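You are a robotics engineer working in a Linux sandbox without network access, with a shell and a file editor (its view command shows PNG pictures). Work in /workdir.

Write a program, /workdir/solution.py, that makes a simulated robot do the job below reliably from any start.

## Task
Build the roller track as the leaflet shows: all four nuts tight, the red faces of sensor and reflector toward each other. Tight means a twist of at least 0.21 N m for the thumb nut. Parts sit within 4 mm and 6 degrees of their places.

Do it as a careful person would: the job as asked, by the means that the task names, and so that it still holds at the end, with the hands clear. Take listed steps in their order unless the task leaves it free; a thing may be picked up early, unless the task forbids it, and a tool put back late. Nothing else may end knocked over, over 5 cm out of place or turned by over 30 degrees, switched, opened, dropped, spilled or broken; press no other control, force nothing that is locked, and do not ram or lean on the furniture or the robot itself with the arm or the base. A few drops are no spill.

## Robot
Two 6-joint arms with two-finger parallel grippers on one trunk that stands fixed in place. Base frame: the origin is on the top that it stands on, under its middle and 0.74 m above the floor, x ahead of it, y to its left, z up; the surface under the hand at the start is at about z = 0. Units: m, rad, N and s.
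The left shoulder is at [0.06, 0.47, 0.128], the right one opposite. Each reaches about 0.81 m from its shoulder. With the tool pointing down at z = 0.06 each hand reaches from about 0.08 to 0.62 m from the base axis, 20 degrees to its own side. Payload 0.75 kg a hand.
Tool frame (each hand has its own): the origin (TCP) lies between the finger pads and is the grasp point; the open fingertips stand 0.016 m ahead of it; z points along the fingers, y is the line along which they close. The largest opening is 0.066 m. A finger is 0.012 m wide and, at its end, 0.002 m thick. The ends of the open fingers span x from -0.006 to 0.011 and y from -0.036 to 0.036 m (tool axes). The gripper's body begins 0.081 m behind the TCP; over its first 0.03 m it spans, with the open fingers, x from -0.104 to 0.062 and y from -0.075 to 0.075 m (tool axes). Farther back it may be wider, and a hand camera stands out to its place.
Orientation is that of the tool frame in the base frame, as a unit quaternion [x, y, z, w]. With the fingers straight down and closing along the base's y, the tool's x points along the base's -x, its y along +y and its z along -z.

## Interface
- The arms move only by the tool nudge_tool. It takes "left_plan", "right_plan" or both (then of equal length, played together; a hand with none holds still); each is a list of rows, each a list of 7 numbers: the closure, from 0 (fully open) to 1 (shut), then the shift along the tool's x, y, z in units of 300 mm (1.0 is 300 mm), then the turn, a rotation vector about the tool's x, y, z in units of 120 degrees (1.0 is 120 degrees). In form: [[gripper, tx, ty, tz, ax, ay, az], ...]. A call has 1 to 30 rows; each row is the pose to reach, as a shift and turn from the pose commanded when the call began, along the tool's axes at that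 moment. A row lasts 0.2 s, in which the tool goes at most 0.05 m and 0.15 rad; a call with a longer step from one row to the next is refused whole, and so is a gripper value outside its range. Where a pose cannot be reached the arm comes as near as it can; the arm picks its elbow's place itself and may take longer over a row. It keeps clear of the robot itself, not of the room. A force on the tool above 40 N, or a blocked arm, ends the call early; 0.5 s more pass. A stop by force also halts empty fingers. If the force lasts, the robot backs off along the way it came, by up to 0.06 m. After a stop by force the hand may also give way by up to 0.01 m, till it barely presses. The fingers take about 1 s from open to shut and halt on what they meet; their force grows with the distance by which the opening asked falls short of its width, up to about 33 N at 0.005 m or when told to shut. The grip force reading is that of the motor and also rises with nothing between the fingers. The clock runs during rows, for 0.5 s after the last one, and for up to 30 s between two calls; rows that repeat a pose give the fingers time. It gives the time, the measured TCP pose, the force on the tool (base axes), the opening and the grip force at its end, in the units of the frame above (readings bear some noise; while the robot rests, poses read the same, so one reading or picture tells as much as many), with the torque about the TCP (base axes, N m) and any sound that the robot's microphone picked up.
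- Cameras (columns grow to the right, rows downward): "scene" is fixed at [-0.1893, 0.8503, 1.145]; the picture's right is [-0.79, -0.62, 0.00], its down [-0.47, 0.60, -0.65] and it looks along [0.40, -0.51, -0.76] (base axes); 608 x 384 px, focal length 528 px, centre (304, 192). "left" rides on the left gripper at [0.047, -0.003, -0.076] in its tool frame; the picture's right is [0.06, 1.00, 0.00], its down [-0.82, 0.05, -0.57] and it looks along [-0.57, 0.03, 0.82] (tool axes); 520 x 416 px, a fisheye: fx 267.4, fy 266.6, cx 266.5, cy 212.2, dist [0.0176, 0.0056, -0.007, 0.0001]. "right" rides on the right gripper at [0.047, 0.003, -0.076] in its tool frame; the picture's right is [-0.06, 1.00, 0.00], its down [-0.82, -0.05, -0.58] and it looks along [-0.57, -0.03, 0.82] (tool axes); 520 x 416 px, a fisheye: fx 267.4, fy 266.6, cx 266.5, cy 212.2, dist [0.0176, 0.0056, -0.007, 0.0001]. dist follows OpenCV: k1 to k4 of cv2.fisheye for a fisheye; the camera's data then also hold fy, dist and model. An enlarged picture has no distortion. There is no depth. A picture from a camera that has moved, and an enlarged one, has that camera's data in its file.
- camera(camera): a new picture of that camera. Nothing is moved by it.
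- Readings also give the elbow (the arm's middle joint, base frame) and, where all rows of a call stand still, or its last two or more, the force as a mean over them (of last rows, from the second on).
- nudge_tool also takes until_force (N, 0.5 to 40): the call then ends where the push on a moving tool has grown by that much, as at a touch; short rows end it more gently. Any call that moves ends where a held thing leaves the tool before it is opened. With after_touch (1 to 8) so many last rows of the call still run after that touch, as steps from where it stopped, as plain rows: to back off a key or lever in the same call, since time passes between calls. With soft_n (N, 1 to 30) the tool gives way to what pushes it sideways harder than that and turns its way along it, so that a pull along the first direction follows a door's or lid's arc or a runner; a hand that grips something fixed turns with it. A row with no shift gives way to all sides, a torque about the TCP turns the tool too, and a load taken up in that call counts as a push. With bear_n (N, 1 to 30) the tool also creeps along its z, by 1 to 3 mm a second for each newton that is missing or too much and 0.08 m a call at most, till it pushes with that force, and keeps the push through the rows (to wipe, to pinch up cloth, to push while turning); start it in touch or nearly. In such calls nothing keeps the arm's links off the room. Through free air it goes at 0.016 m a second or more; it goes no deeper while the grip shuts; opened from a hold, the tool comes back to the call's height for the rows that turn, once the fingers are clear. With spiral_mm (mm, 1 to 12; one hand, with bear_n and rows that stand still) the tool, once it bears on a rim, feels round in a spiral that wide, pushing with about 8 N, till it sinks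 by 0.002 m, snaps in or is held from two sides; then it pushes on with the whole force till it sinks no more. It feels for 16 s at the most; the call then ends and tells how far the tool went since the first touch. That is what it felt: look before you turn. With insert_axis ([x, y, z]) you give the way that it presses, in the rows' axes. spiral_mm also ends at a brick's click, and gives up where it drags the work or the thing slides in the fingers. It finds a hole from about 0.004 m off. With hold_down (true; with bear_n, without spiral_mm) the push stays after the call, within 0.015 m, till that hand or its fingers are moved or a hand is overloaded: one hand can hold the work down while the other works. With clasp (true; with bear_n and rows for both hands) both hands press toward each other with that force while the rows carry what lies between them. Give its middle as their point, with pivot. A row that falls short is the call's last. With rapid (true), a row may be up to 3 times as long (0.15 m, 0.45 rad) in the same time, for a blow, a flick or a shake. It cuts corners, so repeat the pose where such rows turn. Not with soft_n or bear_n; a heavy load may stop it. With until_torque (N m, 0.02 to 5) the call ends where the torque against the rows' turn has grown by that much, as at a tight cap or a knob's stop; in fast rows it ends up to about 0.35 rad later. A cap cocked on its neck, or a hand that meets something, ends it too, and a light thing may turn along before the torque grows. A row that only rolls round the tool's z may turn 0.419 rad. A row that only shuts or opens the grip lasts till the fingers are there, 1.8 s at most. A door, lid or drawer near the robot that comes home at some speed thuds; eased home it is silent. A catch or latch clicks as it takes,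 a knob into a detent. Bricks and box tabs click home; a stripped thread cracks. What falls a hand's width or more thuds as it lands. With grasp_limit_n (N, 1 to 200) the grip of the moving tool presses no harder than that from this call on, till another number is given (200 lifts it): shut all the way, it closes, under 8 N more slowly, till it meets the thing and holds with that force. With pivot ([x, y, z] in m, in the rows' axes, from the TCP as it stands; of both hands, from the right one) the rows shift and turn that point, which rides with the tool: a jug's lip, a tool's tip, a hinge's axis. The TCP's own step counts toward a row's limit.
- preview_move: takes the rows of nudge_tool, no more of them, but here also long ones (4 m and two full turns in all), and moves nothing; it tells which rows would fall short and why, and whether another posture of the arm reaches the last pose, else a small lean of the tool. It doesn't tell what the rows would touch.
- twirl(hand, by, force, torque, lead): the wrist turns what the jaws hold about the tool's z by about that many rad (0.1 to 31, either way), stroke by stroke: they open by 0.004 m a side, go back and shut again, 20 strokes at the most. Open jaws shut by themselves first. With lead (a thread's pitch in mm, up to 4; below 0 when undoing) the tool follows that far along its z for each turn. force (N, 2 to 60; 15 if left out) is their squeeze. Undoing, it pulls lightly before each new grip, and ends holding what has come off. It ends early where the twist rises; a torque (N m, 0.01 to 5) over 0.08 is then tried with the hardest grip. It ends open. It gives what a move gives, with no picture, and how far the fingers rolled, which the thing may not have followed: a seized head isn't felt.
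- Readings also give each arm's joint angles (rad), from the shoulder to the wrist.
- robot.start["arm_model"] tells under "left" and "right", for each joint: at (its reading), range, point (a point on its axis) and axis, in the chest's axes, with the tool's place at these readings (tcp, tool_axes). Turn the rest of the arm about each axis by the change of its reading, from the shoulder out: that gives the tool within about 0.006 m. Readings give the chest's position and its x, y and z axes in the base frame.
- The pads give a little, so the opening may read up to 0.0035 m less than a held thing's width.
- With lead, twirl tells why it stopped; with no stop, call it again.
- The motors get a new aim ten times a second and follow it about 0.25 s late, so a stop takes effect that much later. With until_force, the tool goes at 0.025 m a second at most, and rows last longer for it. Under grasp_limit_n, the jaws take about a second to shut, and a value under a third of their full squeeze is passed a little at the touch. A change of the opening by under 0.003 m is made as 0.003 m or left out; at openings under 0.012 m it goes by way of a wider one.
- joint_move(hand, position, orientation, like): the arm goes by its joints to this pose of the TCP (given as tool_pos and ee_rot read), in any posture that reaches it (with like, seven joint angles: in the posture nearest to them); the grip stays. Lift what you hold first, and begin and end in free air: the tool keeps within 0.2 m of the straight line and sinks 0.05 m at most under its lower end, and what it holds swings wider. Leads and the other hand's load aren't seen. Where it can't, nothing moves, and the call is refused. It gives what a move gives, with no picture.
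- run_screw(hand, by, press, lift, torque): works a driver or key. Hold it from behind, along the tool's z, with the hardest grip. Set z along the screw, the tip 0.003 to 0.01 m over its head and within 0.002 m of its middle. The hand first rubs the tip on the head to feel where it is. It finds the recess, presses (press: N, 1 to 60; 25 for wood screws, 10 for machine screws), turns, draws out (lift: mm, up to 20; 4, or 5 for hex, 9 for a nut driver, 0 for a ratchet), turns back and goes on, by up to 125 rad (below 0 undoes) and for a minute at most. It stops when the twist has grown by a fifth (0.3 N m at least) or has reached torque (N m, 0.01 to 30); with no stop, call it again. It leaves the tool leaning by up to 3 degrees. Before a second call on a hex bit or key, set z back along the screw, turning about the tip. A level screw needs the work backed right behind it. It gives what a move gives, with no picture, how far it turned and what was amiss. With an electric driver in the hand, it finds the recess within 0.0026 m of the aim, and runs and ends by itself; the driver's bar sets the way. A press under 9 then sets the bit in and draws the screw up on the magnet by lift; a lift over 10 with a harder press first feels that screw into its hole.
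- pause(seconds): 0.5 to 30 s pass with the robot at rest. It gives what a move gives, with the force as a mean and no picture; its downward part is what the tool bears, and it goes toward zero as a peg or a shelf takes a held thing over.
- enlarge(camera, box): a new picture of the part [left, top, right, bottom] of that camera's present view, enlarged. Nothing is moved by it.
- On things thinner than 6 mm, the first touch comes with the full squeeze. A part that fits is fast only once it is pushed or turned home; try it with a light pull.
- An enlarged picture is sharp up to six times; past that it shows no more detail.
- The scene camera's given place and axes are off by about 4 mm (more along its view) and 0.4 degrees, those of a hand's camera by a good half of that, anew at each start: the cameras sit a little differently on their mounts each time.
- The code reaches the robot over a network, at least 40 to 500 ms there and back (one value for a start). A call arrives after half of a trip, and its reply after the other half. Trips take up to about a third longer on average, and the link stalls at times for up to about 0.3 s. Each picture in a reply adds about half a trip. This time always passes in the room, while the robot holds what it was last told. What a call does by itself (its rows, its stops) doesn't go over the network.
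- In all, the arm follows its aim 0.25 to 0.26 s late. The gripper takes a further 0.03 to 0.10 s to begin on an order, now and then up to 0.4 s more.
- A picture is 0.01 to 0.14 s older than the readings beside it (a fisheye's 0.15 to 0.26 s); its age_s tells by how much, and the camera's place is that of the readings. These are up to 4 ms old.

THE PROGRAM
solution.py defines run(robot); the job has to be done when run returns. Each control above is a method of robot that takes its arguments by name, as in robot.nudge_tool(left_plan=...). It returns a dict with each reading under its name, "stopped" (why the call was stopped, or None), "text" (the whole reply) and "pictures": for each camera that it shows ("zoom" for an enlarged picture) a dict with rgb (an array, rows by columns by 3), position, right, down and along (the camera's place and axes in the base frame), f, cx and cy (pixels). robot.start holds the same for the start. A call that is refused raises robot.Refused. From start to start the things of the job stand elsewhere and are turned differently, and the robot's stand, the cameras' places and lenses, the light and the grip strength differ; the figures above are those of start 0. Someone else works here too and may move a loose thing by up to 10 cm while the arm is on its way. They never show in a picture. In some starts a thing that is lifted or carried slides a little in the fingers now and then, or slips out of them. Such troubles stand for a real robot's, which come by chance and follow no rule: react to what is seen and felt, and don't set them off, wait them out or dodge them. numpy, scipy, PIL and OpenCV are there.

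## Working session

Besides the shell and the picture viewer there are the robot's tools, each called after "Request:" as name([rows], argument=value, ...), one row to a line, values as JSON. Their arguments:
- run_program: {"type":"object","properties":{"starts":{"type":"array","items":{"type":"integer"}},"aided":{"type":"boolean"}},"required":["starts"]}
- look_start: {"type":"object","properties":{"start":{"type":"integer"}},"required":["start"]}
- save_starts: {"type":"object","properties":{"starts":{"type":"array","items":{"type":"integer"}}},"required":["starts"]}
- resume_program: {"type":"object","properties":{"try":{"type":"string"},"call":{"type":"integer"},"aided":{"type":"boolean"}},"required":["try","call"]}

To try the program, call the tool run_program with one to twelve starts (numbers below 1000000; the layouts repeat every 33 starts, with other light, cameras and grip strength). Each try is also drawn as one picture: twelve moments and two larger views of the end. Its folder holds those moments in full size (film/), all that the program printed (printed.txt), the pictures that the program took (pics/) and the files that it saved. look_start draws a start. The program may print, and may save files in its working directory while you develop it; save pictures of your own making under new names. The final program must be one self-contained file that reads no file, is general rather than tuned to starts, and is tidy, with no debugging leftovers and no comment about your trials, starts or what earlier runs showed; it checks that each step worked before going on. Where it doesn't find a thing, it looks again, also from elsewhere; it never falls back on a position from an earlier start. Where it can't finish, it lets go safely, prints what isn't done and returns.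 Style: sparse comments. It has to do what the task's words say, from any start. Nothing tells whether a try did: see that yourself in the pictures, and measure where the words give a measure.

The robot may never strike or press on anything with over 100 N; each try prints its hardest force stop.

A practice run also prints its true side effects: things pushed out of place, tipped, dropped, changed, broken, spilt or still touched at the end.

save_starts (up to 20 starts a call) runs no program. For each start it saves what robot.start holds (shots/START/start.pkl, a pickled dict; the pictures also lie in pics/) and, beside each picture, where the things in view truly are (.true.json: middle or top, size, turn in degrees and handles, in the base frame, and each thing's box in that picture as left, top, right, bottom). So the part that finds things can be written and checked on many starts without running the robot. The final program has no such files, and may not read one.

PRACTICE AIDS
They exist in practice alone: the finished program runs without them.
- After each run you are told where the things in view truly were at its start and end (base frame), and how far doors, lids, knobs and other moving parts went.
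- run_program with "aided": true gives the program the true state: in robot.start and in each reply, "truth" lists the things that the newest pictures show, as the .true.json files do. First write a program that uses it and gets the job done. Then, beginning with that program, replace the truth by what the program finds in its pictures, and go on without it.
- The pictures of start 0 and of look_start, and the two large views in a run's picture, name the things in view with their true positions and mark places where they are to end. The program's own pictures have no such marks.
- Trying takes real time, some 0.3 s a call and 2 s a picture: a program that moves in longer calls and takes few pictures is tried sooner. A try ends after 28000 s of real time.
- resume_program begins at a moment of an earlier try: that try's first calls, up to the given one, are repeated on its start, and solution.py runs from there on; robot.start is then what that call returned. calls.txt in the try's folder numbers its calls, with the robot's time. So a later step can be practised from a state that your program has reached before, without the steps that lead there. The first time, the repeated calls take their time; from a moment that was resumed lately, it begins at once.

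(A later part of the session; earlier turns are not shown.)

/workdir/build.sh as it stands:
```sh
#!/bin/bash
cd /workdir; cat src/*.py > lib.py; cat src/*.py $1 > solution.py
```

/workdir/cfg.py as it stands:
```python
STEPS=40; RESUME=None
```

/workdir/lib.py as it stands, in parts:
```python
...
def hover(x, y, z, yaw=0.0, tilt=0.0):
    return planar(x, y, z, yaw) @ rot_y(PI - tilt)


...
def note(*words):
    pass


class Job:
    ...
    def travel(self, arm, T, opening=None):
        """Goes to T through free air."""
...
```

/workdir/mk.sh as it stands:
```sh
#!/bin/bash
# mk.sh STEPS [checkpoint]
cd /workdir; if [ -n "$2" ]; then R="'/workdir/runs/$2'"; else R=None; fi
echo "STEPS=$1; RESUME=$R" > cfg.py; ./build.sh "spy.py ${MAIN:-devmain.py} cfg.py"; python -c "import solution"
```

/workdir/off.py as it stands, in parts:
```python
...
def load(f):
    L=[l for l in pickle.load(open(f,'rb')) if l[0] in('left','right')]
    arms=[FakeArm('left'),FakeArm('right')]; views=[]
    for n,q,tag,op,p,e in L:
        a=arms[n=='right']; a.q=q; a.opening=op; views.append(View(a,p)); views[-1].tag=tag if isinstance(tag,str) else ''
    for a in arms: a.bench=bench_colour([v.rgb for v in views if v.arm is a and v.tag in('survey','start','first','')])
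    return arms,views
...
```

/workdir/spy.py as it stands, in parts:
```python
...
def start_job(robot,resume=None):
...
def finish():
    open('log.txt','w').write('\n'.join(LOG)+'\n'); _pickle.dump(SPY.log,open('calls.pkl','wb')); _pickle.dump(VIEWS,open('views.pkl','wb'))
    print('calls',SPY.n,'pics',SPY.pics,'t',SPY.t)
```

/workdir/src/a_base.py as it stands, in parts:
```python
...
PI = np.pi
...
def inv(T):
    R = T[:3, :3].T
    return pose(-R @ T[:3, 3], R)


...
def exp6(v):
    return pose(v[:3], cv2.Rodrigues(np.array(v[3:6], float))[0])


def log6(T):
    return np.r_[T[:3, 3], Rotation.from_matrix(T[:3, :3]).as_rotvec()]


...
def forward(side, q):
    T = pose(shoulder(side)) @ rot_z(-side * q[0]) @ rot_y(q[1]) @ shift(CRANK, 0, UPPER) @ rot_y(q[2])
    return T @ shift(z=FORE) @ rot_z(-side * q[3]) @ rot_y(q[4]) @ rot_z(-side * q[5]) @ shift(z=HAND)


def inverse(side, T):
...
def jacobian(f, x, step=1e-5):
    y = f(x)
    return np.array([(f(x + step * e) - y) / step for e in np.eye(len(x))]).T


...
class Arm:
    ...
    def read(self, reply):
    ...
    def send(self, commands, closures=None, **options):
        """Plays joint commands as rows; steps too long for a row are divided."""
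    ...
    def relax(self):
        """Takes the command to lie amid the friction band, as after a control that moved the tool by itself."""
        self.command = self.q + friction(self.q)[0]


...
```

```bash
cd /workdir && awk '$1>=318 && $1<481' runs/021_start6/log.txt | grep -v "in hand\|refine" | sed 's/  */ /g' | cut -c1-100 | grep -v "plate.*xx" | awk '/plate/{p=$3" "$4" "$5$6$7$8; next}{print $0, (/level/?"P"p:"")}' | head -70; python - <<'E'
import pickle
L=pickle.load(open('/workdir/runs/021_start6/calls.pkl','rb'))
for n,name,kw,r in L:
    if name=='twirl':
        h=kw['hand']; t=r['text'].split('\n')
        print(n,r['time_s'],r['stopped'],r[h+'_joint angles'][-1],r[h+'_tool_pos'],r[h+'_opening'],[l[:200] for l in t if not l.startswith(('left','right','chest','time_s','truth'))])
E
grep -n "Traceback" -A12 runs/021_start6/log.txt | head -3; tail -22 runs/021_start6/log.txt | head -9 | cut -c1-150
```

```text
318 level 0.017 [3.4 3.7 7.5 3.5 0.4 5.9] [-1.4 -1.8 13.7] P34 0.4 [0.4-0.10.7]
324 above [-1.7 -0.2 2.7 -1.7 -0.4 3.1] 
326 level 0.007 [ 5.9 0.7 29.1 8. -0.3 2.5] [-0.5 1. 3.8] P36 0.32 [0.3-0.0.4]
332 above [ 0.7 -0.3 3.9 0.7 1.1 2.9] 
334 level 0.007 [ 2.5 -1.8 11.2 2.7 0.6 2.6] [-4.4 -5.5 17.8] P27 0.25 [0.20.20.3]
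340 above [ 2. -2.3 3. 2. -0.8 2.8] 
342 level 0.007 [ -4.3 0.5 -15.7 -3. 0.3 5.3] [-2.5 -5. 17.3] P21 0.07 [0.10.10.1]
348 above [-2.5 4.8 6.3 -2.3 2.8 -0.8] 
350 level 0.007 [-1. -6.7 19.3 1.2 6.5 -4. ] [-10.7 -2.3 8.4] P26 0.38 [0.-0.0.1]
356 above [ 0.4 -6.6 1.7 0.5 -2.8 2.3] 
358 level 0.007 [-4.1 -5.7 -9.6 -3.9 -2.5 -3.3] [-3.1 -4.3 5.6] P16 0.03 [-0.0.-0.]
360 level 0.017 [-3. -3. -1.9 -3. -1. -1.6] [-6.3 -5.7 4.7] P13 0.0 [0.-0.0.]
362 level 0.08 [-2.7 0.1 3.4 -2.7 -1.5 3.7] [ -9.9 -11.4 12.9] P12 0.01 [-0.0.-0.]
366 == left strip -> far strip 3.3 tilt 25 
374 grip [-0.8 0.3 -1.6 -2.7 -4.2 -0. ] [-0.4 0.7 0.1 -4.7 2.3 -0.5] 0.0173 
384 above [-1. 0.6 2.4 -1. 1. 2.9] 
386 level 0.007 [-0.5 -0.5 4.7 -0.4 -1. 3.4] [ 0.9 -0.1 6.8] P61 0.61 [0.3-0.40.2]
392 above [ 0.6 -0.6 4.4 0.6 -0.3 4.1] 
394 level 0.007 [ 0.8 0.5 -2.7 0.8 0.8 -2.3] [ 5.8 -6.6 2.4] P58 0.75 [0.5-0.50.2]
396 level 0.013 [0.2 0.4 2.3 0.2 0.9 3.1] [ 4.7 -4.3 2.7] P58 0.78 [0.5-0.40.2]
398 level 0.08 [-0.7 -0.4 17.4 -0.6 -0.9 15.3] [-12.1 17.7 15.8] P59 0.67 [0.5-0.50.3]
404 above [1.4 0.2 3.7 1.4 0.1 2.5] 
406 level 0.007 [ 0.9 1.1 -0.4 0.9 0.7 0.3] [ 3.1 -3.5 3.4] P60 0.74 [0.6-0.50.4]
408 level 0.013 [0.6 0.3 0.1 0.6 0.7 0.3] [-1. 1. 3.1] P59 0.79 [0.4-0.50.4]
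410 level 0.08 [0.7 0.6 2.7 0.7 0.5 4.1] [-9.1 9.2 3.1] P58 0.9 [0.5-0.40.4]
414 == left strip -> near strip 0.9 tilt 8 
421 grip [ 0.6 -0.6 0.2 -5.4 -0.4 7.2] [ 0.5 -0.6 0.7 -6.2 -4.2 5. ] 0.0173 
431 above [-0.2 0.3 1.9 -0.2 0.2 3.3] 
433 level 0.007 [1.3 0.2 0.4 1.3 0.3 0.3] [ 2.6 -6.1 2.4] P60 0.83 [0.30.4-0.5]
435 level 0.013 [ 0.9 0. -0.4 0.9 -0.3 -0.7] [ 2.7 -7.6 3.1] P60 0.8 [0.40.4-0.6]
437 level 0.08 [ 1.1 -0.4 6.1 1.1 0.3 4.4] [ 0.1 -0.1 3.8] P58 0.77 [0.70.6-0.8]
443 above [-0.9 -0.1 -1.1 -0.9 0.1 0.3] 
445 level 0.007 [ 0.6 -0.4 4.3 0.6 -0.2 3.8] [ 1. -3.2 4. ] P65 0.83 [0.30.6-0.4]
451 above [ 2. -0.6 3.4 2. -0.2 2.5] 
453 level 0.007 [ 2.1 -0.6 4.9 2.1 -0. 3.3] [ 0.8 -2.7 2.9] P64 0.83 [0.40.5-0.5]
459 above [-1.4 -0.1 3.9 -1.4 1.3 3.7] 
461 level 0.007 [ 0.7 -0.5 0.8 0.7 -0.5 0.5] [ 2.4 -7.2 4. ] P66 0.82 [0.50.6-0.5]
463 level 0.013 [ 0.4 -0.5 2.3 0.4 -0.5 1.3] [ 3.2 -8.6 4. ] P64 0.82 [0.50.3-0.4]
465 level 0.08 [ 0.9 -0.4 5.2 0.9 -0.3 3.1] [ 2.4 -7.1 5.3] P59 0.79 [0.70.4-0.5]
471 above [-0.4 2.4 2.4 -0.4 2.6 1.8] 
473 level 0.007 [0.8 0.1 2.2 0.8 0.7 0.4] [ 0.8 -2.2 3.8] P59 0.83 [0.40.5-0.2]
475 level 0.013 [1.1 0.5 0.3 1.1 0.6 0.7] [ 1.3 -1.2 2.8] P59 0.8 [0.50.6-0.5]
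477 level 0.08 [ 0.9 -0.3 2.3 0.9 -0.3 0.7] [ 2.7 -7.2 4.6] P58 0.72 [0.40.5-0.6]
521 892.9 None -2.918 [0.4383, 0.0684, 0.088] 0.066 ['fingers rolled: 2.705', 'strokes: 5']
523 930.7 the arm has no room for the strokes -2.983 [0.4375, 0.0686, 0.0882] 0.0301 ['fingers rolled: 2.007', 'strokes: 4', 'stopped: the arm has no room for the strokes']
525 977.7 the arm has no room for the strokes -3.053 [0.4375, 0.0687, 0.088] 0.0303 ['fingers rolled: 4.119', 'strokes: 6', 'stopped: the arm has no room for the strokes']
527 1003.3 the arm has no room for the strokes -3.053 [0.4374, 0.0687, 0.0856] 0.0301 ['fingers rolled: 0.052', 'strokes: 3', 'stopped: the arm has no room for the strokes']
554 1075.4 the arm has no room for the strokes 2.878 [0.4365, -0.18, 0.1004] 0.0307 ['fingers rolled: 0.052', 'strokes: 3', 'stopped: the arm has no room for the strokes']
556 1111.4 the arm has no room for the strokes 2.719 [0.4364, -0.1808, 0.1034] 0.0307 ['fingers rolled: 1.466', 'strokes: 4', 'stopped: the arm has no room for the strokes']
558 1176.5 None 2.674 [0.4377, -0.1784, 0.0992] 0.0658 ['fingers rolled: 7.208', 'strokes: 7']
560 1204.6 the arm has no room for the strokes 2.667 [0.4381, -0.1775, 0.0995] 0.0307 ['fingers rolled: 1.292', 'strokes: 3', 'stopped: the arm has no room for the strokes']
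585 1298.5 the force on the tool changed by as much as was asked; the commanded pose is now the measured one 3.06 [0.2599, 0.0637, 0.1036] 0.0655 ['stopped: the force on the tool changed by as much as was asked; the commanded pose is now the measured one', 'fingers rolled: 2.478', 'strokes: 4']
587 1363.4 None 3.061 [0.2644, 0.0713, 0.0803] 0.066 ['fingers rolled: 0.873', 'strokes: 3']
589 1388.8 the arm has no room for the strokes 3.054 [0.263, 0.0696, 0.0774] 0.0279 ['fingers rolled: 0.052', 'strokes: 3', 'stopped: the arm has no room for the strokes']
591 1432.2 the force on the tool changed by as much as was asked; the commanded pose is now the measured one 3.061 [0.2668, 0.0677, 0.0613] 0.065 ['stopped: the force on the tool changed by as much as was asked; the commanded pose is now the measured one', 'fingers rolled: 0.017', 'strokes: 1']
617 1544.0 None 2.548 [0.2614, -0.1778, 0.0905] 0.066 ['fingers rolled: 7.592', 'strokes: 5']
619 1616.8 None 1.545 [0.2592, -0.1786, 0.0876] 0.066 ['fingers rolled: 4.66', 'strokes: 4']
621 1684.0 None 2.517 [0.2615, -0.1798, 0.0902] 0.066 ['fingers rolled: 10.472', 'strokes: 4']
623 1743.3 None 2.642 [0.2612, -0.1805, 0.0856] 0.066 ['fingers rolled: 5.655', 'strokes: 3']
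616 in hand nut 46 0.66  [-0.  -0.2  0.7 -0.3  8.7 -1. ]
616   plate 54 0.9 [ 0.1  0.  -0.2]
616   level 0.002 [-0.2 -0.8  0.5 -0.2 -0.9  0.5] [4.  2.4 5. ]
617 twirl  [0. 0. 0.]
619 twirl  [-0.  0.  0.]
621 twirl  [0. 0. 0.]
623 twirl  [ 0.  0. -0.]
627 n.py", line 1391, in move
    stopped = arm.follow(path, None if opening is None else closure_for(opening), **options)
```

```bash
cd /workdir
cat > jq.py <<'E'
from off import *
import sys
d=sys.argv[1]; L=pickle.load(open(f'runs/{d}/calls.pkl','rb'))
class R: pass
def qs(r,h):
    a=object.__new__(Arm); a.name=h; a.side=1 if h=='left' else -1; a.read(r); return a
for rg in sys.argv[2:]:
  a,b=map(int,rg.split('-')); last=None
  for n,name,kw,r in L:
    if name!='nudge_tool': continue
    h='left' if 'left_plan' in kw else 'right'
    if a<=n<=b:
        A0,A=qs(last,h),qs(r,h); row=np.array(kw[h+'_plan'][-1][1:])*([.3]*3+[2*PI/3]*3)
        dq=inverse(A.side,forward(A.side,A0.q)@exp6(row))-A0.q
        print(n,len(kw[h+'_plan']),'cmd',np.round(dq*1e3).astype(int),'got',np.round((A.q-A0.q)*1e3).astype(int),np.round(A.force))
    last=r
  print(np.round(A.q,2))
E
python jq.py 021_start6 67-83 194-205 249-259
```

```text
67 3 cmd [ -2   3  52  21 -47 -12] got [ -2   9  28  21 -38 -13] [ 2. -3.  0.]
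69 6 cmd [ -2  -1  18   5 -22 -10] got [ -7  -3  30  10 -29 -11] [-1.  1. -0.]
70 3 cmd [ 3  0 11  0 -8 -7] got [ 1 10  1  0  0 -1] [-16.  17.  -7.]
71 3 cmd [ 3  0  8  1 -8 -5] got [  7   1  11   0 -14 -10] [ 1. -1. -2.]
72 3 cmd [ 0  0  3  0 -1  0] got [ 0  0  9  2 -6 -4] [ 3. -3. -3.]
73 4 cmd [  0   0  27   6 -29 -14] got [ -1  -1  10  11 -22 -10] [ 10. -10.   4.]
75 4 cmd [ -8 -44 -65 -10  66  34] got [ -3 -28 -20 -14  46  27] [ 14. -15.  -5.]
77 6 cmd [ 11  37  23   1 -25  -8] got [12  9  5 -2 -9 -5] [-16.  16.  -7.]
78 4 cmd [ -4   5   5   5 -14  -6] got [ -3   5  -1   1 -11  -4] [-7.  6. -2.]
79 4 cmd [ -3   3  12   5 -10  -5] got [ -6   4   5  10 -11  -6] [ 2. -3.  1.]
80 4 cmd [-1  1 11  0 -5 -3] got [ 1  4  9 -3 -9  1] [-4.  4. -2.]
81 5 cmd [  0   3  26   8 -23 -17] got [ -2   1  12   9 -18  -8] [ 8. -8.  6.]
83 4 cmd [ -4 -51 -76 -13  68  35] got [ -8 -11 -59  -7  70  16] [  8.  -8. -10.]
[ 0.8  0.8  0.8  0.4  1.1 -0.8]
194 4 cmd [ 16  76 -12 -57  14  20] got [ 13  77 -15 -56  13  12] [ -9. -16.  -4.]
196 6 cmd [-10   3  25   9 -24 -15] got [-11   2  17  11 -21 -11] [1. 1. 3.]
197 4 cmd [ 9  4  8 -2 -8  8] got [  7   2  22  -1 -16   6] [4. 6. 3.]
198 3 cmd [ 4  3  0 -3 -6  4] got [ 2  0  0 -1 -3  4] [-2. -4.  1.]
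199 3 cmd [ 3  5  0 -4 -5  2] got [ 5  6 -1 -8  0  2] [-2. -3.  0.]
200 5 cmd [  0   7  20   0 -30   1] got [  2  14  -1  -1 -23   2] [0. 2. 2.]
202 6 cmd [  0   3  35   0 -35   5] got [ -1   2  46  -2 -44   6] [4. 4. 2.]
204 4 cmd [  0   7  13   0 -19   1] got [  0   1  11  -1 -19   0] [2. 0. 3.]
[1.  0.7 1.1 0.  1.4 1.1]
249 4 cmd [   8   22   96   -5 -115   16] got [  11   16   89   -5 -113   19] [1. 0. 2.]
251 6 cmd [-11   7  13   1 -17  -2] got [-12  13   6  -4 -12   2] [-1. -1.  2.]
252 4 cmd [  1   4   9   8 -13 -11] got [  2   4   9  13 -15 -10] [1. 0. 3.]
253 3 cmd [ 2  3  6  0 -8 -3] got [  0   0  16   1 -18  -7] [3. 2. 2.]
254 3 cmd [ 2  2  0  0 -2  0] got [ 4  3  1 -5  5  3] [-6. -9. -2.]
255 5 cmd [  0  12  12   1 -26   0] got [  3  13   3   1 -24  -2] [2. 2. 2.]
257 5 cmd [  0  12  18   0 -26   0] got [  0   7  16   3 -24   0] [2. 1. 6.]
259 4 cmd [ -9 -65 -78   7 109  -6] got [ -4 -39 -57   5  99  -3] [ 0.  1. -9.]
[ 0.8  0.5  1.3  0.1  1.3 -2.3]
```

```bash
cd /workdir && cat > t43.py <<'E'
from off import *
import sys
def arm_of(r,h):
    a=object.__new__(Arm); a.name=h; a.side=1 if h=='left' else -1; a.read(r)
    T=forward(a.side,a.q); J=jacobian(lambda q:np.r_[forward(a.side,q)[:3,3],log6(forward(a.side,q)@inv(T))[3:]],a.q)
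    a.tau=J.T@np.r_[r[h+'_contact_force'],r[h+'_moment']]; return a
def series(d,lo=0,hi=9999):
    out=[]; last=None
    for n,name,kw,r in pickle.load(open(f'runs/{d}/calls.pkl','rb')):
        if name=='camera': continue
        if name=='nudge_tool' and last and lo<=n<=hi:
            h='left' if 'left_plan' in kw else 'right'
            A0,A=arm_of(last,h),arm_of(r,h); row=np.array(kw[h+'_plan'][-1][1:])*([.3]*3+[2*PI/3]*3)
            q=inverse(A.side,forward(A.side,A0.q)@exp6(row))
            if q is not None: out.append((n,q-A0.q,A.q-A0.q,A.tau-A0.tau,A.tau,A.q))
        last=r
    return out
if __name__=='__main__':
    S=series('019_start6',57,152)
    c,g,t,tau=(np.array([s[i] for s in S]) for i in (1,2,3,4))
    for j in range(6):
        e=(c-g)[:,j]; k=e@t[:,j]/(e@e); print(j,'K %.0f corr %.2f sd e %.1f resid %.1f'%(k,np.corrcoef(e,t[:,j])[0,1],e.std()*1e3,(e-t[:,j]*(e@t[:,j])/(t[:,j]@t[:,j])).std()*1e3))
    np.set_printoptions(precision=2)
    for s in S[8:42]: print(s[0],np.round(s[1][[1,2,4]]*1e3,1),np.round(s[2][[1,2,4]]*1e3,1),s[4])
E
python t43.py
```

```text
0 K -0 corr -0.00 sd e 0.7 resid 0.7
1 K -129 corr -0.44 sd e 1.7 resid 1.5
2 K -40 corr -0.16 sd e 3.1 resid 3.0
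3 K -45 corr -0.18 sd e 0.6 resid 0.6
4 K -16 corr -0.08 sd e 2.1 resid 2.1
5 K 2 corr 0.07 sd e 0.9 resid 0.9
65 [-0.  0.  0.] [ 0.4 -0.6  0.1] [-0.27  0.91  2.59 -0.07  1.8  -0.08]
66 [ 0. -0.  0.] [ 0.2 -0.4  0.1] [-0.38  0.46  2.17 -0.12  1.71 -0.01]
67 [  0.    9.9 -10. ] [-0.1  2.1 -8.2] [ 0.26 -1.65 -1.73 -0.01 -0.37 -0.04]
68 [ 0.1  9.8 -9.9] [ 0.8 12.1 -9.5] [ 0.17 -1.37 -2.08 -0.04 -0.77 -0.02]
69 [ 0.2  9.6 -9.9] [-0.7  6.8 -9.9] [-0.3  -1.67 -1.82 -0.23 -0.42 -0.04]
70 [ 0.4  9.4 -9.8] [  0.7  18.5 -15.1] [-0.13 -1.5  -2.47 -0.14 -1.06 -0.02]
71 [ 0.5  9.2 -9.7] [-0.1  2.7 -6.5] [-0.14 -1.05 -1.82 -0.16 -0.74 -0.05]
72 [ 0.6  9.1 -9.7] [-0.  7. -7.] [ 0.09 -1.78 -1.01 -0.04  0.31 -0.02]
73 [ 0.7  9.  -9.6] [-1.1  8.3 -9.4] [ 0.66 -1.69 -1.79  0.22 -0.38 -0.  ]
74 [ 0.8  8.8 -9.6] [ -0.    9.4 -11.1] [ 0.18 -1.69 -1.25  0.01  0.05  0.01]
75 [ 0.9  8.6 -9.5] [ 3.4  4.2 -8.1] [-0.22 -1.64 -1.55 -0.14 -0.22  0.01]
76 [ 1.   8.5 -9.5] [ -0.5  11.7 -10.9] [-0.16 -1.66 -1.63 -0.16 -0.26 -0.01]
77 [ 1.1  8.3 -9.4] [ 3.8  5.8 -9.6] [ 0.6  -1.69 -1.48  0.22 -0.12 -0.01]
78 [ 1.2  8.2 -9.4] [ 0.7  6.4 -7.2] [-0.07 -1.83 -1.61 -0.08 -0.15  0.01]
79 [ 1.3  8.1 -9.3] [  4.1   5.9 -10.3] [ 0.41 -1.74 -1.71  0.14 -0.29  0.03]
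80 [ 1.4  7.9 -9.3] [ 0.7  7.6 -8. ] [ 0.19 -1.58 -1.42  0.03 -0.13  0.05]
81 [ 0.  0. -0.] [-0.1  1.2 -1.1] [ 0.22 -1.51 -1.39  0.07 -0.1   0.01]
82 [-0.  0.  0.] [ 0.2  0.4 -0.5] [-0.1  -1.86 -1.3  -0.12  0.09 -0.  ]
83 [-0.  0.  0.] [-0.2  0.6 -0.3] [ 0.21 -1.95 -1.26  0.05  0.15 -0.01]
84 [0. 0. 0.] [ 0.1  0.5 -0.6] [-0.04 -1.85 -1.28 -0.08  0.08  0.02]
85 [0. 0. 0.] [ 1.9 -2.2  3.5] [ 0.14 -1.25 -0.61  0.05  0.33  0.05]
86 [-0.  0.  0.] [ 0.1  0.2 -0.2] [-0.23 -1.22 -1.01 -0.14 -0.02 -0.  ]
87 [ 0.5  2.6 -3.1] [-0.7  2.7 -4.9] [-0.12 -1.35 -1.32 -0.11 -0.18 -0.01]
88 [ 0.5  2.6 -3.1] [-0.6  2.6 -2.2] [-0.09 -1.97 -1.46 -0.11  0.04 -0.01]
89 [ 0.5  2.6 -3.1] [ 2.4 -1.2 -1.3] [ 0.29 -1.68 -1.38  0.06 -0.05 -0.02]
90 [ 0.5  2.6 -3.1] [-0.1  1.2 -1.2] [ 0.07 -1.69 -1.42 -0.05 -0.05 -0.01]
91 [ 0.5  2.6 -3.1] [ 0.6  8.6 -6. ] [ 0.39 -1.57 -1.88  0.13 -0.5  -0.  ]
92 [ 0.5  2.5 -3.1] [-0.3  1.5 -3.2] [ 0.04 -1.47 -1.52 -0.04 -0.27 -0.  ]
93 [ 0.5  2.5 -3.1] [ 0.2  0.4 -0.5] [ 0.15 -1.78 -1.06  0.02  0.25  0.01]
94 [ 0.5  2.5 -3.1] [ 0.1  2.5 -4.4] [-0.13 -1.86 -1.3  -0.08  0.09  0.03]
95 [ 0.6  2.5 -3. ] [ 3.  -0.4 -0.9] [ 0.36 -1.74 -1.55  0.11 -0.17 -0.01]
96 [ 0.6  2.5 -3. ] [ 0.1  6.9 -5. ] [-0.33 -1.62 -1.53 -0.18 -0.19  0.02]
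97 [ 0.6  2.5 -3. ] [-1.3  3.  -5. ] [ 0.08 -1.91 -2.   -0.02 -0.41 -0.01]
98 [ 0.6  2.4 -3. ] [ 0.6  1.4 -2.2] [ 0.1  -2.34 -1.93  0.   -0.15  0.01]
```

```bash
cd /workdir && cat > exp6.py <<'E'
def run(robot):
    job=start_job(robot,RESUME); arm=job.arms[1]; R=job.robot; rng=np.random.default_rng(1); out={}
    def series(tag,step,n,rows=1,rest=0,closure=0.,noise=0,**kw):
        job.travel(arm,hover(.33,-.03,.2,0))
        arm.send([arm.command]*2,[closure]*2)
        C=forward(-1,arm.q); D=[]
        for k in range(n):
            qc=inverse(-1,C)
            if step is None: d=log6(inv(C)@forward(-1,qc+np.array([1,1,1,1,-1,1])*rng.uniform(0,1,6)*[.005,.01,.02,.005,.025,.005]))
            else: d=np.array(step)*1e-3
            plan=[[closure]+(d*min(1,(i+1)/rows)/([.3]*3+[2*PI/3]*3)).tolist() for i in range(rows+rest)]
            r=R.nudge_tool(right_plan=plan,**kw); arm.read(r); C=C@exp6(d)
            D.append(np.r_[log6(inv(C)@forward(-1,arm.q)),arm.q-inverse(-1,C)]*1e3)
        arm.relax(); D=np.array(D)[4:]; out[tag]=D; t=np.arange(len(D)); D=D-np.outer(t,np.polyfit(t,D,1)[0])
        note(tag,'sd',D.std(0))
    series('plain',[0,0,4,0,0,0],20)
    series('rows3+1',[0,0,4,0,0,0],20,3,1)
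    series('rest5',[0,0,4,0,0,0],20,1,5)
    series('closed',[0,0,4,0,0,0],20,closure=.9)
    series('until',[0,0,4,0,0,0],20,until_force=35)
    series('torque',[0,0,4,0,0,0],20,until_torque=4)
    series('rapid',[0,0,4,0,0,0],20,rapid=True)
    series('joints',None,20)
    series('joints3+1',None,20,3,1)
    series('joints until',None,20,3,1,until_force=35)
    _pickle.dump(out,open('out.pkl','wb'))
    finish()
E
MAIN=exp6.py ./mk.sh 1 016_start6/cp_55.pkl
```

```text
(no output)
```

Request:
resume_program(try="016_start6", call=55)

```text
start 6: the program crashed; ended at 82 s after 0 calls; force stops 0; side effects: none; picture: runs/022_start6/film.png
truly, at the start (base frame, m): slotted rail middle [0.354, 0.154, 0.02], turned 0.0 degrees; guide strip middle [0.402, 0.242, 0.008], turned 1.0 degrees; slotted rail middle [0.444, 0.203, 0.02], turned -179.0 degrees; guide strip middle [0.372, 0.287, 0.008], turned -1.0 degrees; plain roller middle [0.3, -0.452, 0.024], turned -93.0 degrees; plain roller middle [0.232, -0.615, 0.014], turned 82.0 degrees; plain roller middle [0.595, -0.376, 0.014], turned -87.0 degrees; brake roller middle [0.305, -0.356, 0.024], turned -93.0 degrees; plain roller middle [0.302, -0.404, 0.024], turned -93.0 degrees; light sensor middle [0.497, 0.369, 0.038], turned -102.0 degrees; reflector middle [0.403, 0.379, 0.038], turned -139.0 degrees; end stop middle [0.316, 0.357, 0.031], turned 71.0 degrees; thumb nut middle [0.607, -0.469, 0.009], turned -127.0 degrees; thumb nut middle [0.477, -0.222, 0.009], turned -97.0 degrees; thumb nut middle [0.507, -0.441, 0.009], turned -5.0 degrees; roller cradle middle [0.302, -0.404, 0.014], turned -93.0 degrees
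truly, at the end (base frame, m): slotted rail middle [0.354, 0.154, 0.02], turned 0.0 degrees; guide strip middle [0.402, 0.242, 0.008], turned 1.0 degrees; slotted rail middle [0.444, 0.203, 0.02], turned -179.0 degrees; guide strip middle [0.372, 0.287, 0.008], turned -1.0 degrees; plain roller middle [0.3, -0.452, 0.024], turned -93.0 degrees; plain roller middle [0.232, -0.615, 0.014], turned 82.0 degrees; plain roller middle [0.595, -0.376, 0.014], turned -87.0 degrees; brake roller middle [0.305, -0.356, 0.024], turned -93.0 degrees; plain roller middle [0.302, -0.404, 0.024], turned -93.0 degrees; light sensor middle [0.497, 0.369, 0.038], turned -102.0 degrees; reflector middle [0.403, 0.379, 0.038], turned -139.0 degrees; end stop middle [0.316, 0.357, 0.031], turned 71.0 degrees; thumb nut middle [0.607, -0.469, 0.009], turned -127.0 degrees; thumb nut middle [0.477, -0.222, 0.009], turned -97.0 degrees; thumb nut middle [0.529, -0.507, 0.009], turned 78.0 degrees; thumb nut middle [0.507, -0.441, 0.009], turned -5.0 degrees
Traceback (most recent call last):
  File "solution.py", line 1741, in run
    series('plain',[0,0,4,0,0,0],20)
    ~~~~~~^^^^^^^^^^^^^^^^^^^^^^^^^^
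  File "solution.py", line 1729, in series
    job.travel(arm,hover(.33,-.03,.2,0))
    ~~~~~~~~~~^^^^^^^^^^^^^^^^^^^^^^^^^^
  File "solution.py", line 1401, in travel
    raise Failed("there is no free way for the %s arm" % arm.name)
<run_path>.Failed: there is no free way for the right arm
```

```bash
cd /workdir && cat runs/022_start6/log.txt | cut -c1-200; python - <<'E'
import pickle,numpy as np
np.set_printoptions(suppress=True,linewidth=200,precision=1)
o=pickle.load(open('/workdir/runs/022_start6/out.pkl','rb'))
for k in ('plain','joints3+1'): print(k); print((o[k]-o[k].mean(0)).T)
E
```

```text
cat: runs/022_start6/log.txt: No such file or directory
Traceback (most recent call last):
  File "<stdin>", line 3, in <module>
FileNotFoundError: [Errno 2] No such file or directory: '/workdir/runs/022_start6/out.pkl'
```

```bash
cd /workdir && sed -i 's/hover(.33,-.03,.2,0)/hover(.31,-.04,.19,0)/' exp6.py && MAIN=exp6.py ./mk.sh 1 016_start6/cp_55.pkl; python -c "
from lib import *
print(inverse(-1,hover(.31,-.04,.19,0)))"
```

```text
[ 1.04416906e+00  5.11772017e-01  9.60868167e-01 -1.06383668e-16
  1.66895247e+00  1.04416906e+00]
```

Request:
resume_program(try="016_start6", call=55)

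```text
start 6: the program ran to its end; ended at 325 s after 220 calls; force stops 0; side effects: none; picture: runs/023_start6/film.png
truly, at the start (base frame, m): slotted rail middle [0.354, 0.154, 0.02], turned 0.0 degrees; guide strip middle [0.402, 0.242, 0.008], turned 1.0 degrees; slotted rail middle [0.444, 0.203, 0.02], turned -179.0 degrees; guide strip middle [0.372, 0.287, 0.008], turned -1.0 degrees; plain roller middle [0.3, -0.452, 0.024], turned -93.0 degrees; plain roller middle [0.232, -0.615, 0.014], turned 82.0 degrees; plain roller middle [0.595, -0.376, 0.014], turned -87.0 degrees; brake roller middle [0.305, -0.356, 0.024], turned -93.0 degrees; plain roller middle [0.302, -0.404, 0.024], turned -93.0 degrees; light sensor middle [0.497, 0.369, 0.038], turned -102.0 degrees; reflector middle [0.403, 0.379, 0.038], turned -139.0 degrees; end stop middle [0.316, 0.357, 0.031], turned 71.0 degrees; thumb nut middle [0.607, -0.469, 0.009], turned -127.0 degrees; thumb nut middle [0.477, -0.222, 0.009], turned -97.0 degrees; thumb nut middle [0.507, -0.441, 0.009], turned -5.0 degrees; roller cradle middle [0.302, -0.404, 0.014], turned -93.0 degrees
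truly, at the end (base frame, m): slotted rail middle [0.354, 0.154, 0.02], turned 0.0 degrees; guide strip middle [0.402, 0.242, 0.008], turned 1.0 degrees; slotted rail middle [0.444, 0.203, 0.02], turned -179.0 degrees; guide strip middle [0.372, 0.287, 0.008], turned -1.0 degrees; plain roller middle [0.3, -0.452, 0.024], turned -93.0 degrees; plain roller middle [0.232, -0.615, 0.014], turned 82.0 degrees; plain roller middle [0.595, -0.376, 0.014], turned -87.0 degrees; brake roller middle [0.305, -0.356, 0.024], turned -93.0 degrees; plain roller middle [0.302, -0.404, 0.024], turned -93.0 degrees; light sensor middle [0.497, 0.369, 0.038], turned -102.0 degrees; reflector middle [0.403, 0.379, 0.038], turned -139.0 degrees; end stop middle [0.316, 0.357, 0.031], turned 71.0 degrees; thumb nut middle [0.607, -0.469, 0.009], turned -127.0 degrees; thumb nut middle [0.477, -0.222, 0.009], turned -97.0 degrees; thumb nut middle [0.529, -0.507, 0.009], turned 78.0 degrees; lip balm tub middle [0.284, 0.478, 0.042], turned -99.0 degrees
calls 275 pics 0 t 325.3
```

```bash
cd /workdir && cat runs/023_start6/log.txt | cut -c1-200; python - <<'E'
import pickle,numpy as np
np.set_printoptions(suppress=True,linewidth=200,precision=1)
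o=pickle.load(open('/workdir/runs/023_start6/out.pkl','rb'))
for k in ('plain','joints3+1'): print(k); print((o[k]-o[k].mean(0)).T)
E
```

```text
77 plain sd [0.5 0.4 0.7 1.3 1.  0.8 0.7 1.6 2.8 0.5 1.6 0.9]
99 rows3+1 sd [0.1 0.4 1.6 2.6 1.7 1.  0.3 1.6 3.7 0.6 2.5 0.9]
121 rest5 sd [0.4 0.5 1.3 2.4 1.7 0.7 0.5 1.7 3.5 0.5 1.6 0.6]
143 closed sd [0.2 0.3 1.2 2.4 1.4 1.  0.5 1.8 2.3 0.6 1.3 1. ]
165 until sd [0.3 0.5 1.6 2.1 1.4 0.5 0.6 1.1 4.6 0.5 2.7 0.5]
187 torque sd [0.5 0.4 0.8 1.9 1.5 0.8 1.  1.4 2.7 0.5 1.1 0.7]
209 rapid sd [0.3 0.4 0.6 1.2 0.7 0.8 0.4 1.5 3.5 0.8 1.6 1. ]
231 joints sd [0.4 0.7 1.3 3.2 1.6 2.1 1.2 3.2 6.3 1.9 4.5 2.6]
253 joints3+1 sd [0.6 0.6 1.3 3.6 2.6 2.2 0.9 1.8 4.3 2.4 4.1 2. ]
275 joints until sd [0.5 0.7 1.3 4.1 2.1 1.3 1.5 3.4 5.3 2.3 5.3 2. ]
plain
[[-0.1 -0.7 -0.9 -1.2 -1.1 -0.1  0.5 -0.1  0.3  0.7  0.7  0.6  0.3  0.7  0.   0.2]
 [-0.6  0.2  0.3  0.3  0.2 -0.5 -0.1 -0.2  0.1  0.5  0.  -0.3  0.2 -0.5  0.6 -0.2]
 [ 0.6 -0.1 -0.3 -0.1 -0.2  1.6  0.8  0.4  0.4 -0.3 -0.4 -1.1 -1.  -0.9 -0.3  0.8]
 [-1.  -1.3 -2.6 -1.3 -1.2  3.   2.5  0.5  0.5 -1.   0.5  0.7 -1.2  0.5  0.6  0.6]
 [-0.9 -2.8 -2.6 -1.1 -1.   1.   1.   0.9  0.8  1.   0.9  1.  -0.9  0.9  0.9  1. ]
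 [-1.2  0.6 -1.2 -1.1 -1.1 -1.1 -1.1  0.9 -1.  -1.   0.9  0.9  0.9  1.   1.   2.8]
 [-0.6 -0.3 -0.9 -1.5 -1.5 -0.4  1.  -0.5  0.5  1.2  1.   0.5  0.8  0.5  0.4 -0.1]
 [-1.2  2.   1.5  3.6  2.7  1.9  1.4  0.6  0.2 -0.4 -1.5 -2.9 -2.7 -4.2  0.8 -1.7]
 [ 4.2 -3.4 -3.3 -5.9 -4.8  2.4  0.4  0.4  1.  -0.4  1.   1.   1.   3.8 -2.6  5.2]
 [-0.2 -1.7 -0.9 -0.3 -0.3 -0.6 -0.4  0.5  0.4  1.4  0.5  0.4 -0.2  0.4  0.4  0.5]
 [-4.3 -1.1 -1.8  0.7  0.6 -1.2  0.9  0.  -0.3  0.4  1.3  3.   0.2  1.3  2.8 -2.5]
 [-2.   0.3 -2.1 -2.6 -2.6 -1.6 -0.1  0.4 -0.6  0.2  1.9  1.5  1.8  1.5  1.4  2.6]]
joints3+1
[[  0.3   0.2   0.5   1.    1.2   1.4  -0.6  -1.1   0.1  -0.1  -1.   -0.4  -0.4  -0.7  -0.1  -0.4]
 [ -0.7  -1.   -1.7  -0.1   0.2  -0.6  -0.    0.1   0.2  -0.    0.3   0.6   1.3   0.1  -0.4   1.8]
 [  0.7   2.5   2.   -0.9  -1.4   1.   -0.7  -1.2  -0.2  -0.9  -1.9  -2.    0.3   0.7   1.8   0. ]
 [ -2.7  -2.9   4.   -2.1  -7.1   4.4  -1.   -1.6  -3.6   2.6   2.9  -1.1  -2.9   0.1   9.8   1.5]
 [  2.9  -0.2  -1.2  -2.3   0.    4.6  -3.1  -5.6  -0.7  -1.2  -2.3  -0.7   1.4   1.9   4.3   2.1]
 [  1.8   2.7   0.5  -2.   -0.6  -0.5   1.1   1.4   1.8  -3.7  -2.2  -4.9  -1.    0.2   3.1   2.5]
 [ -1.2  -0.6   0.9   2.1   1.    1.4  -0.2  -0.4  -0.1   0.6  -0.5  -0.6  -0.5  -1.8  -0.1   0. ]
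 [  1.   -2.3  -0.9  -1.1  -3.9   1.4   0.5  -0.3  -2.6   0.1   1.5  -1.6   1.1  -0.7   4.    3.8]
 [ -0.   11.6   7.4  -1.9   1.3   0.8  -3.3  -3.3   4.2  -2.9  -8.5  -3.4  -0.3   4.4  -0.2  -5.7]
 [  4.8   2.   -2.4  -0.4   3.8   2.3  -2.   -4.1   1.   -2.3  -3.6  -0.5   1.9   0.9  -1.5   0.2]
 [ -2.  -12.   -3.8  -0.2  -3.8   3.7   0.4  -0.5  -5.    4.5   8.5   3.7  -2.6  -2.4   7.    4.4]
 [ -0.4   0.7   0.   -0.5  -0.    0.3   0.8   1.2   1.5  -2.6  -1.7  -4.6  -1.1  -1.2   3.7   3.8]]
```

```bash
cd /workdir; ls; wc -l src/*.py
```

```text
build.sh
calls.py
cfg.py
dev.py
devmain.py
ed.py
exp1.py
exp2.py
exp3.py
exp4.py
exp5.py
exp6.py
exp7.py
jq.py
kin.py
lay.py
lib.py
mk.sh
mont.py
off.py
pics
runs
shots
show.py
solution.py
spy.py
src
start0
t1.py
t10.py
t11.py
t12.py
t13.py
t14.py
t15.py
t16.py
t17.py
t18.py
t19.py
t2.py
t20.py
t21.py
t22.py
t23.py
t24.py
t25.py
t26.py
t27.py
t28.py
t29.py
t3.py
t4.py
t40.py
t41.py
t42.py
t43.py
t5.py
t6.py
t7.py
t8.py
t9.py
v
vw.py
  265 src/a_base.py
  317 src/b_vision.py
  110 src/c_calib.py
  107 src/d_parts.py
  229 src/e_find.py
  325 src/f_plan.py
  305 src/g_job.py
 1658 total
```

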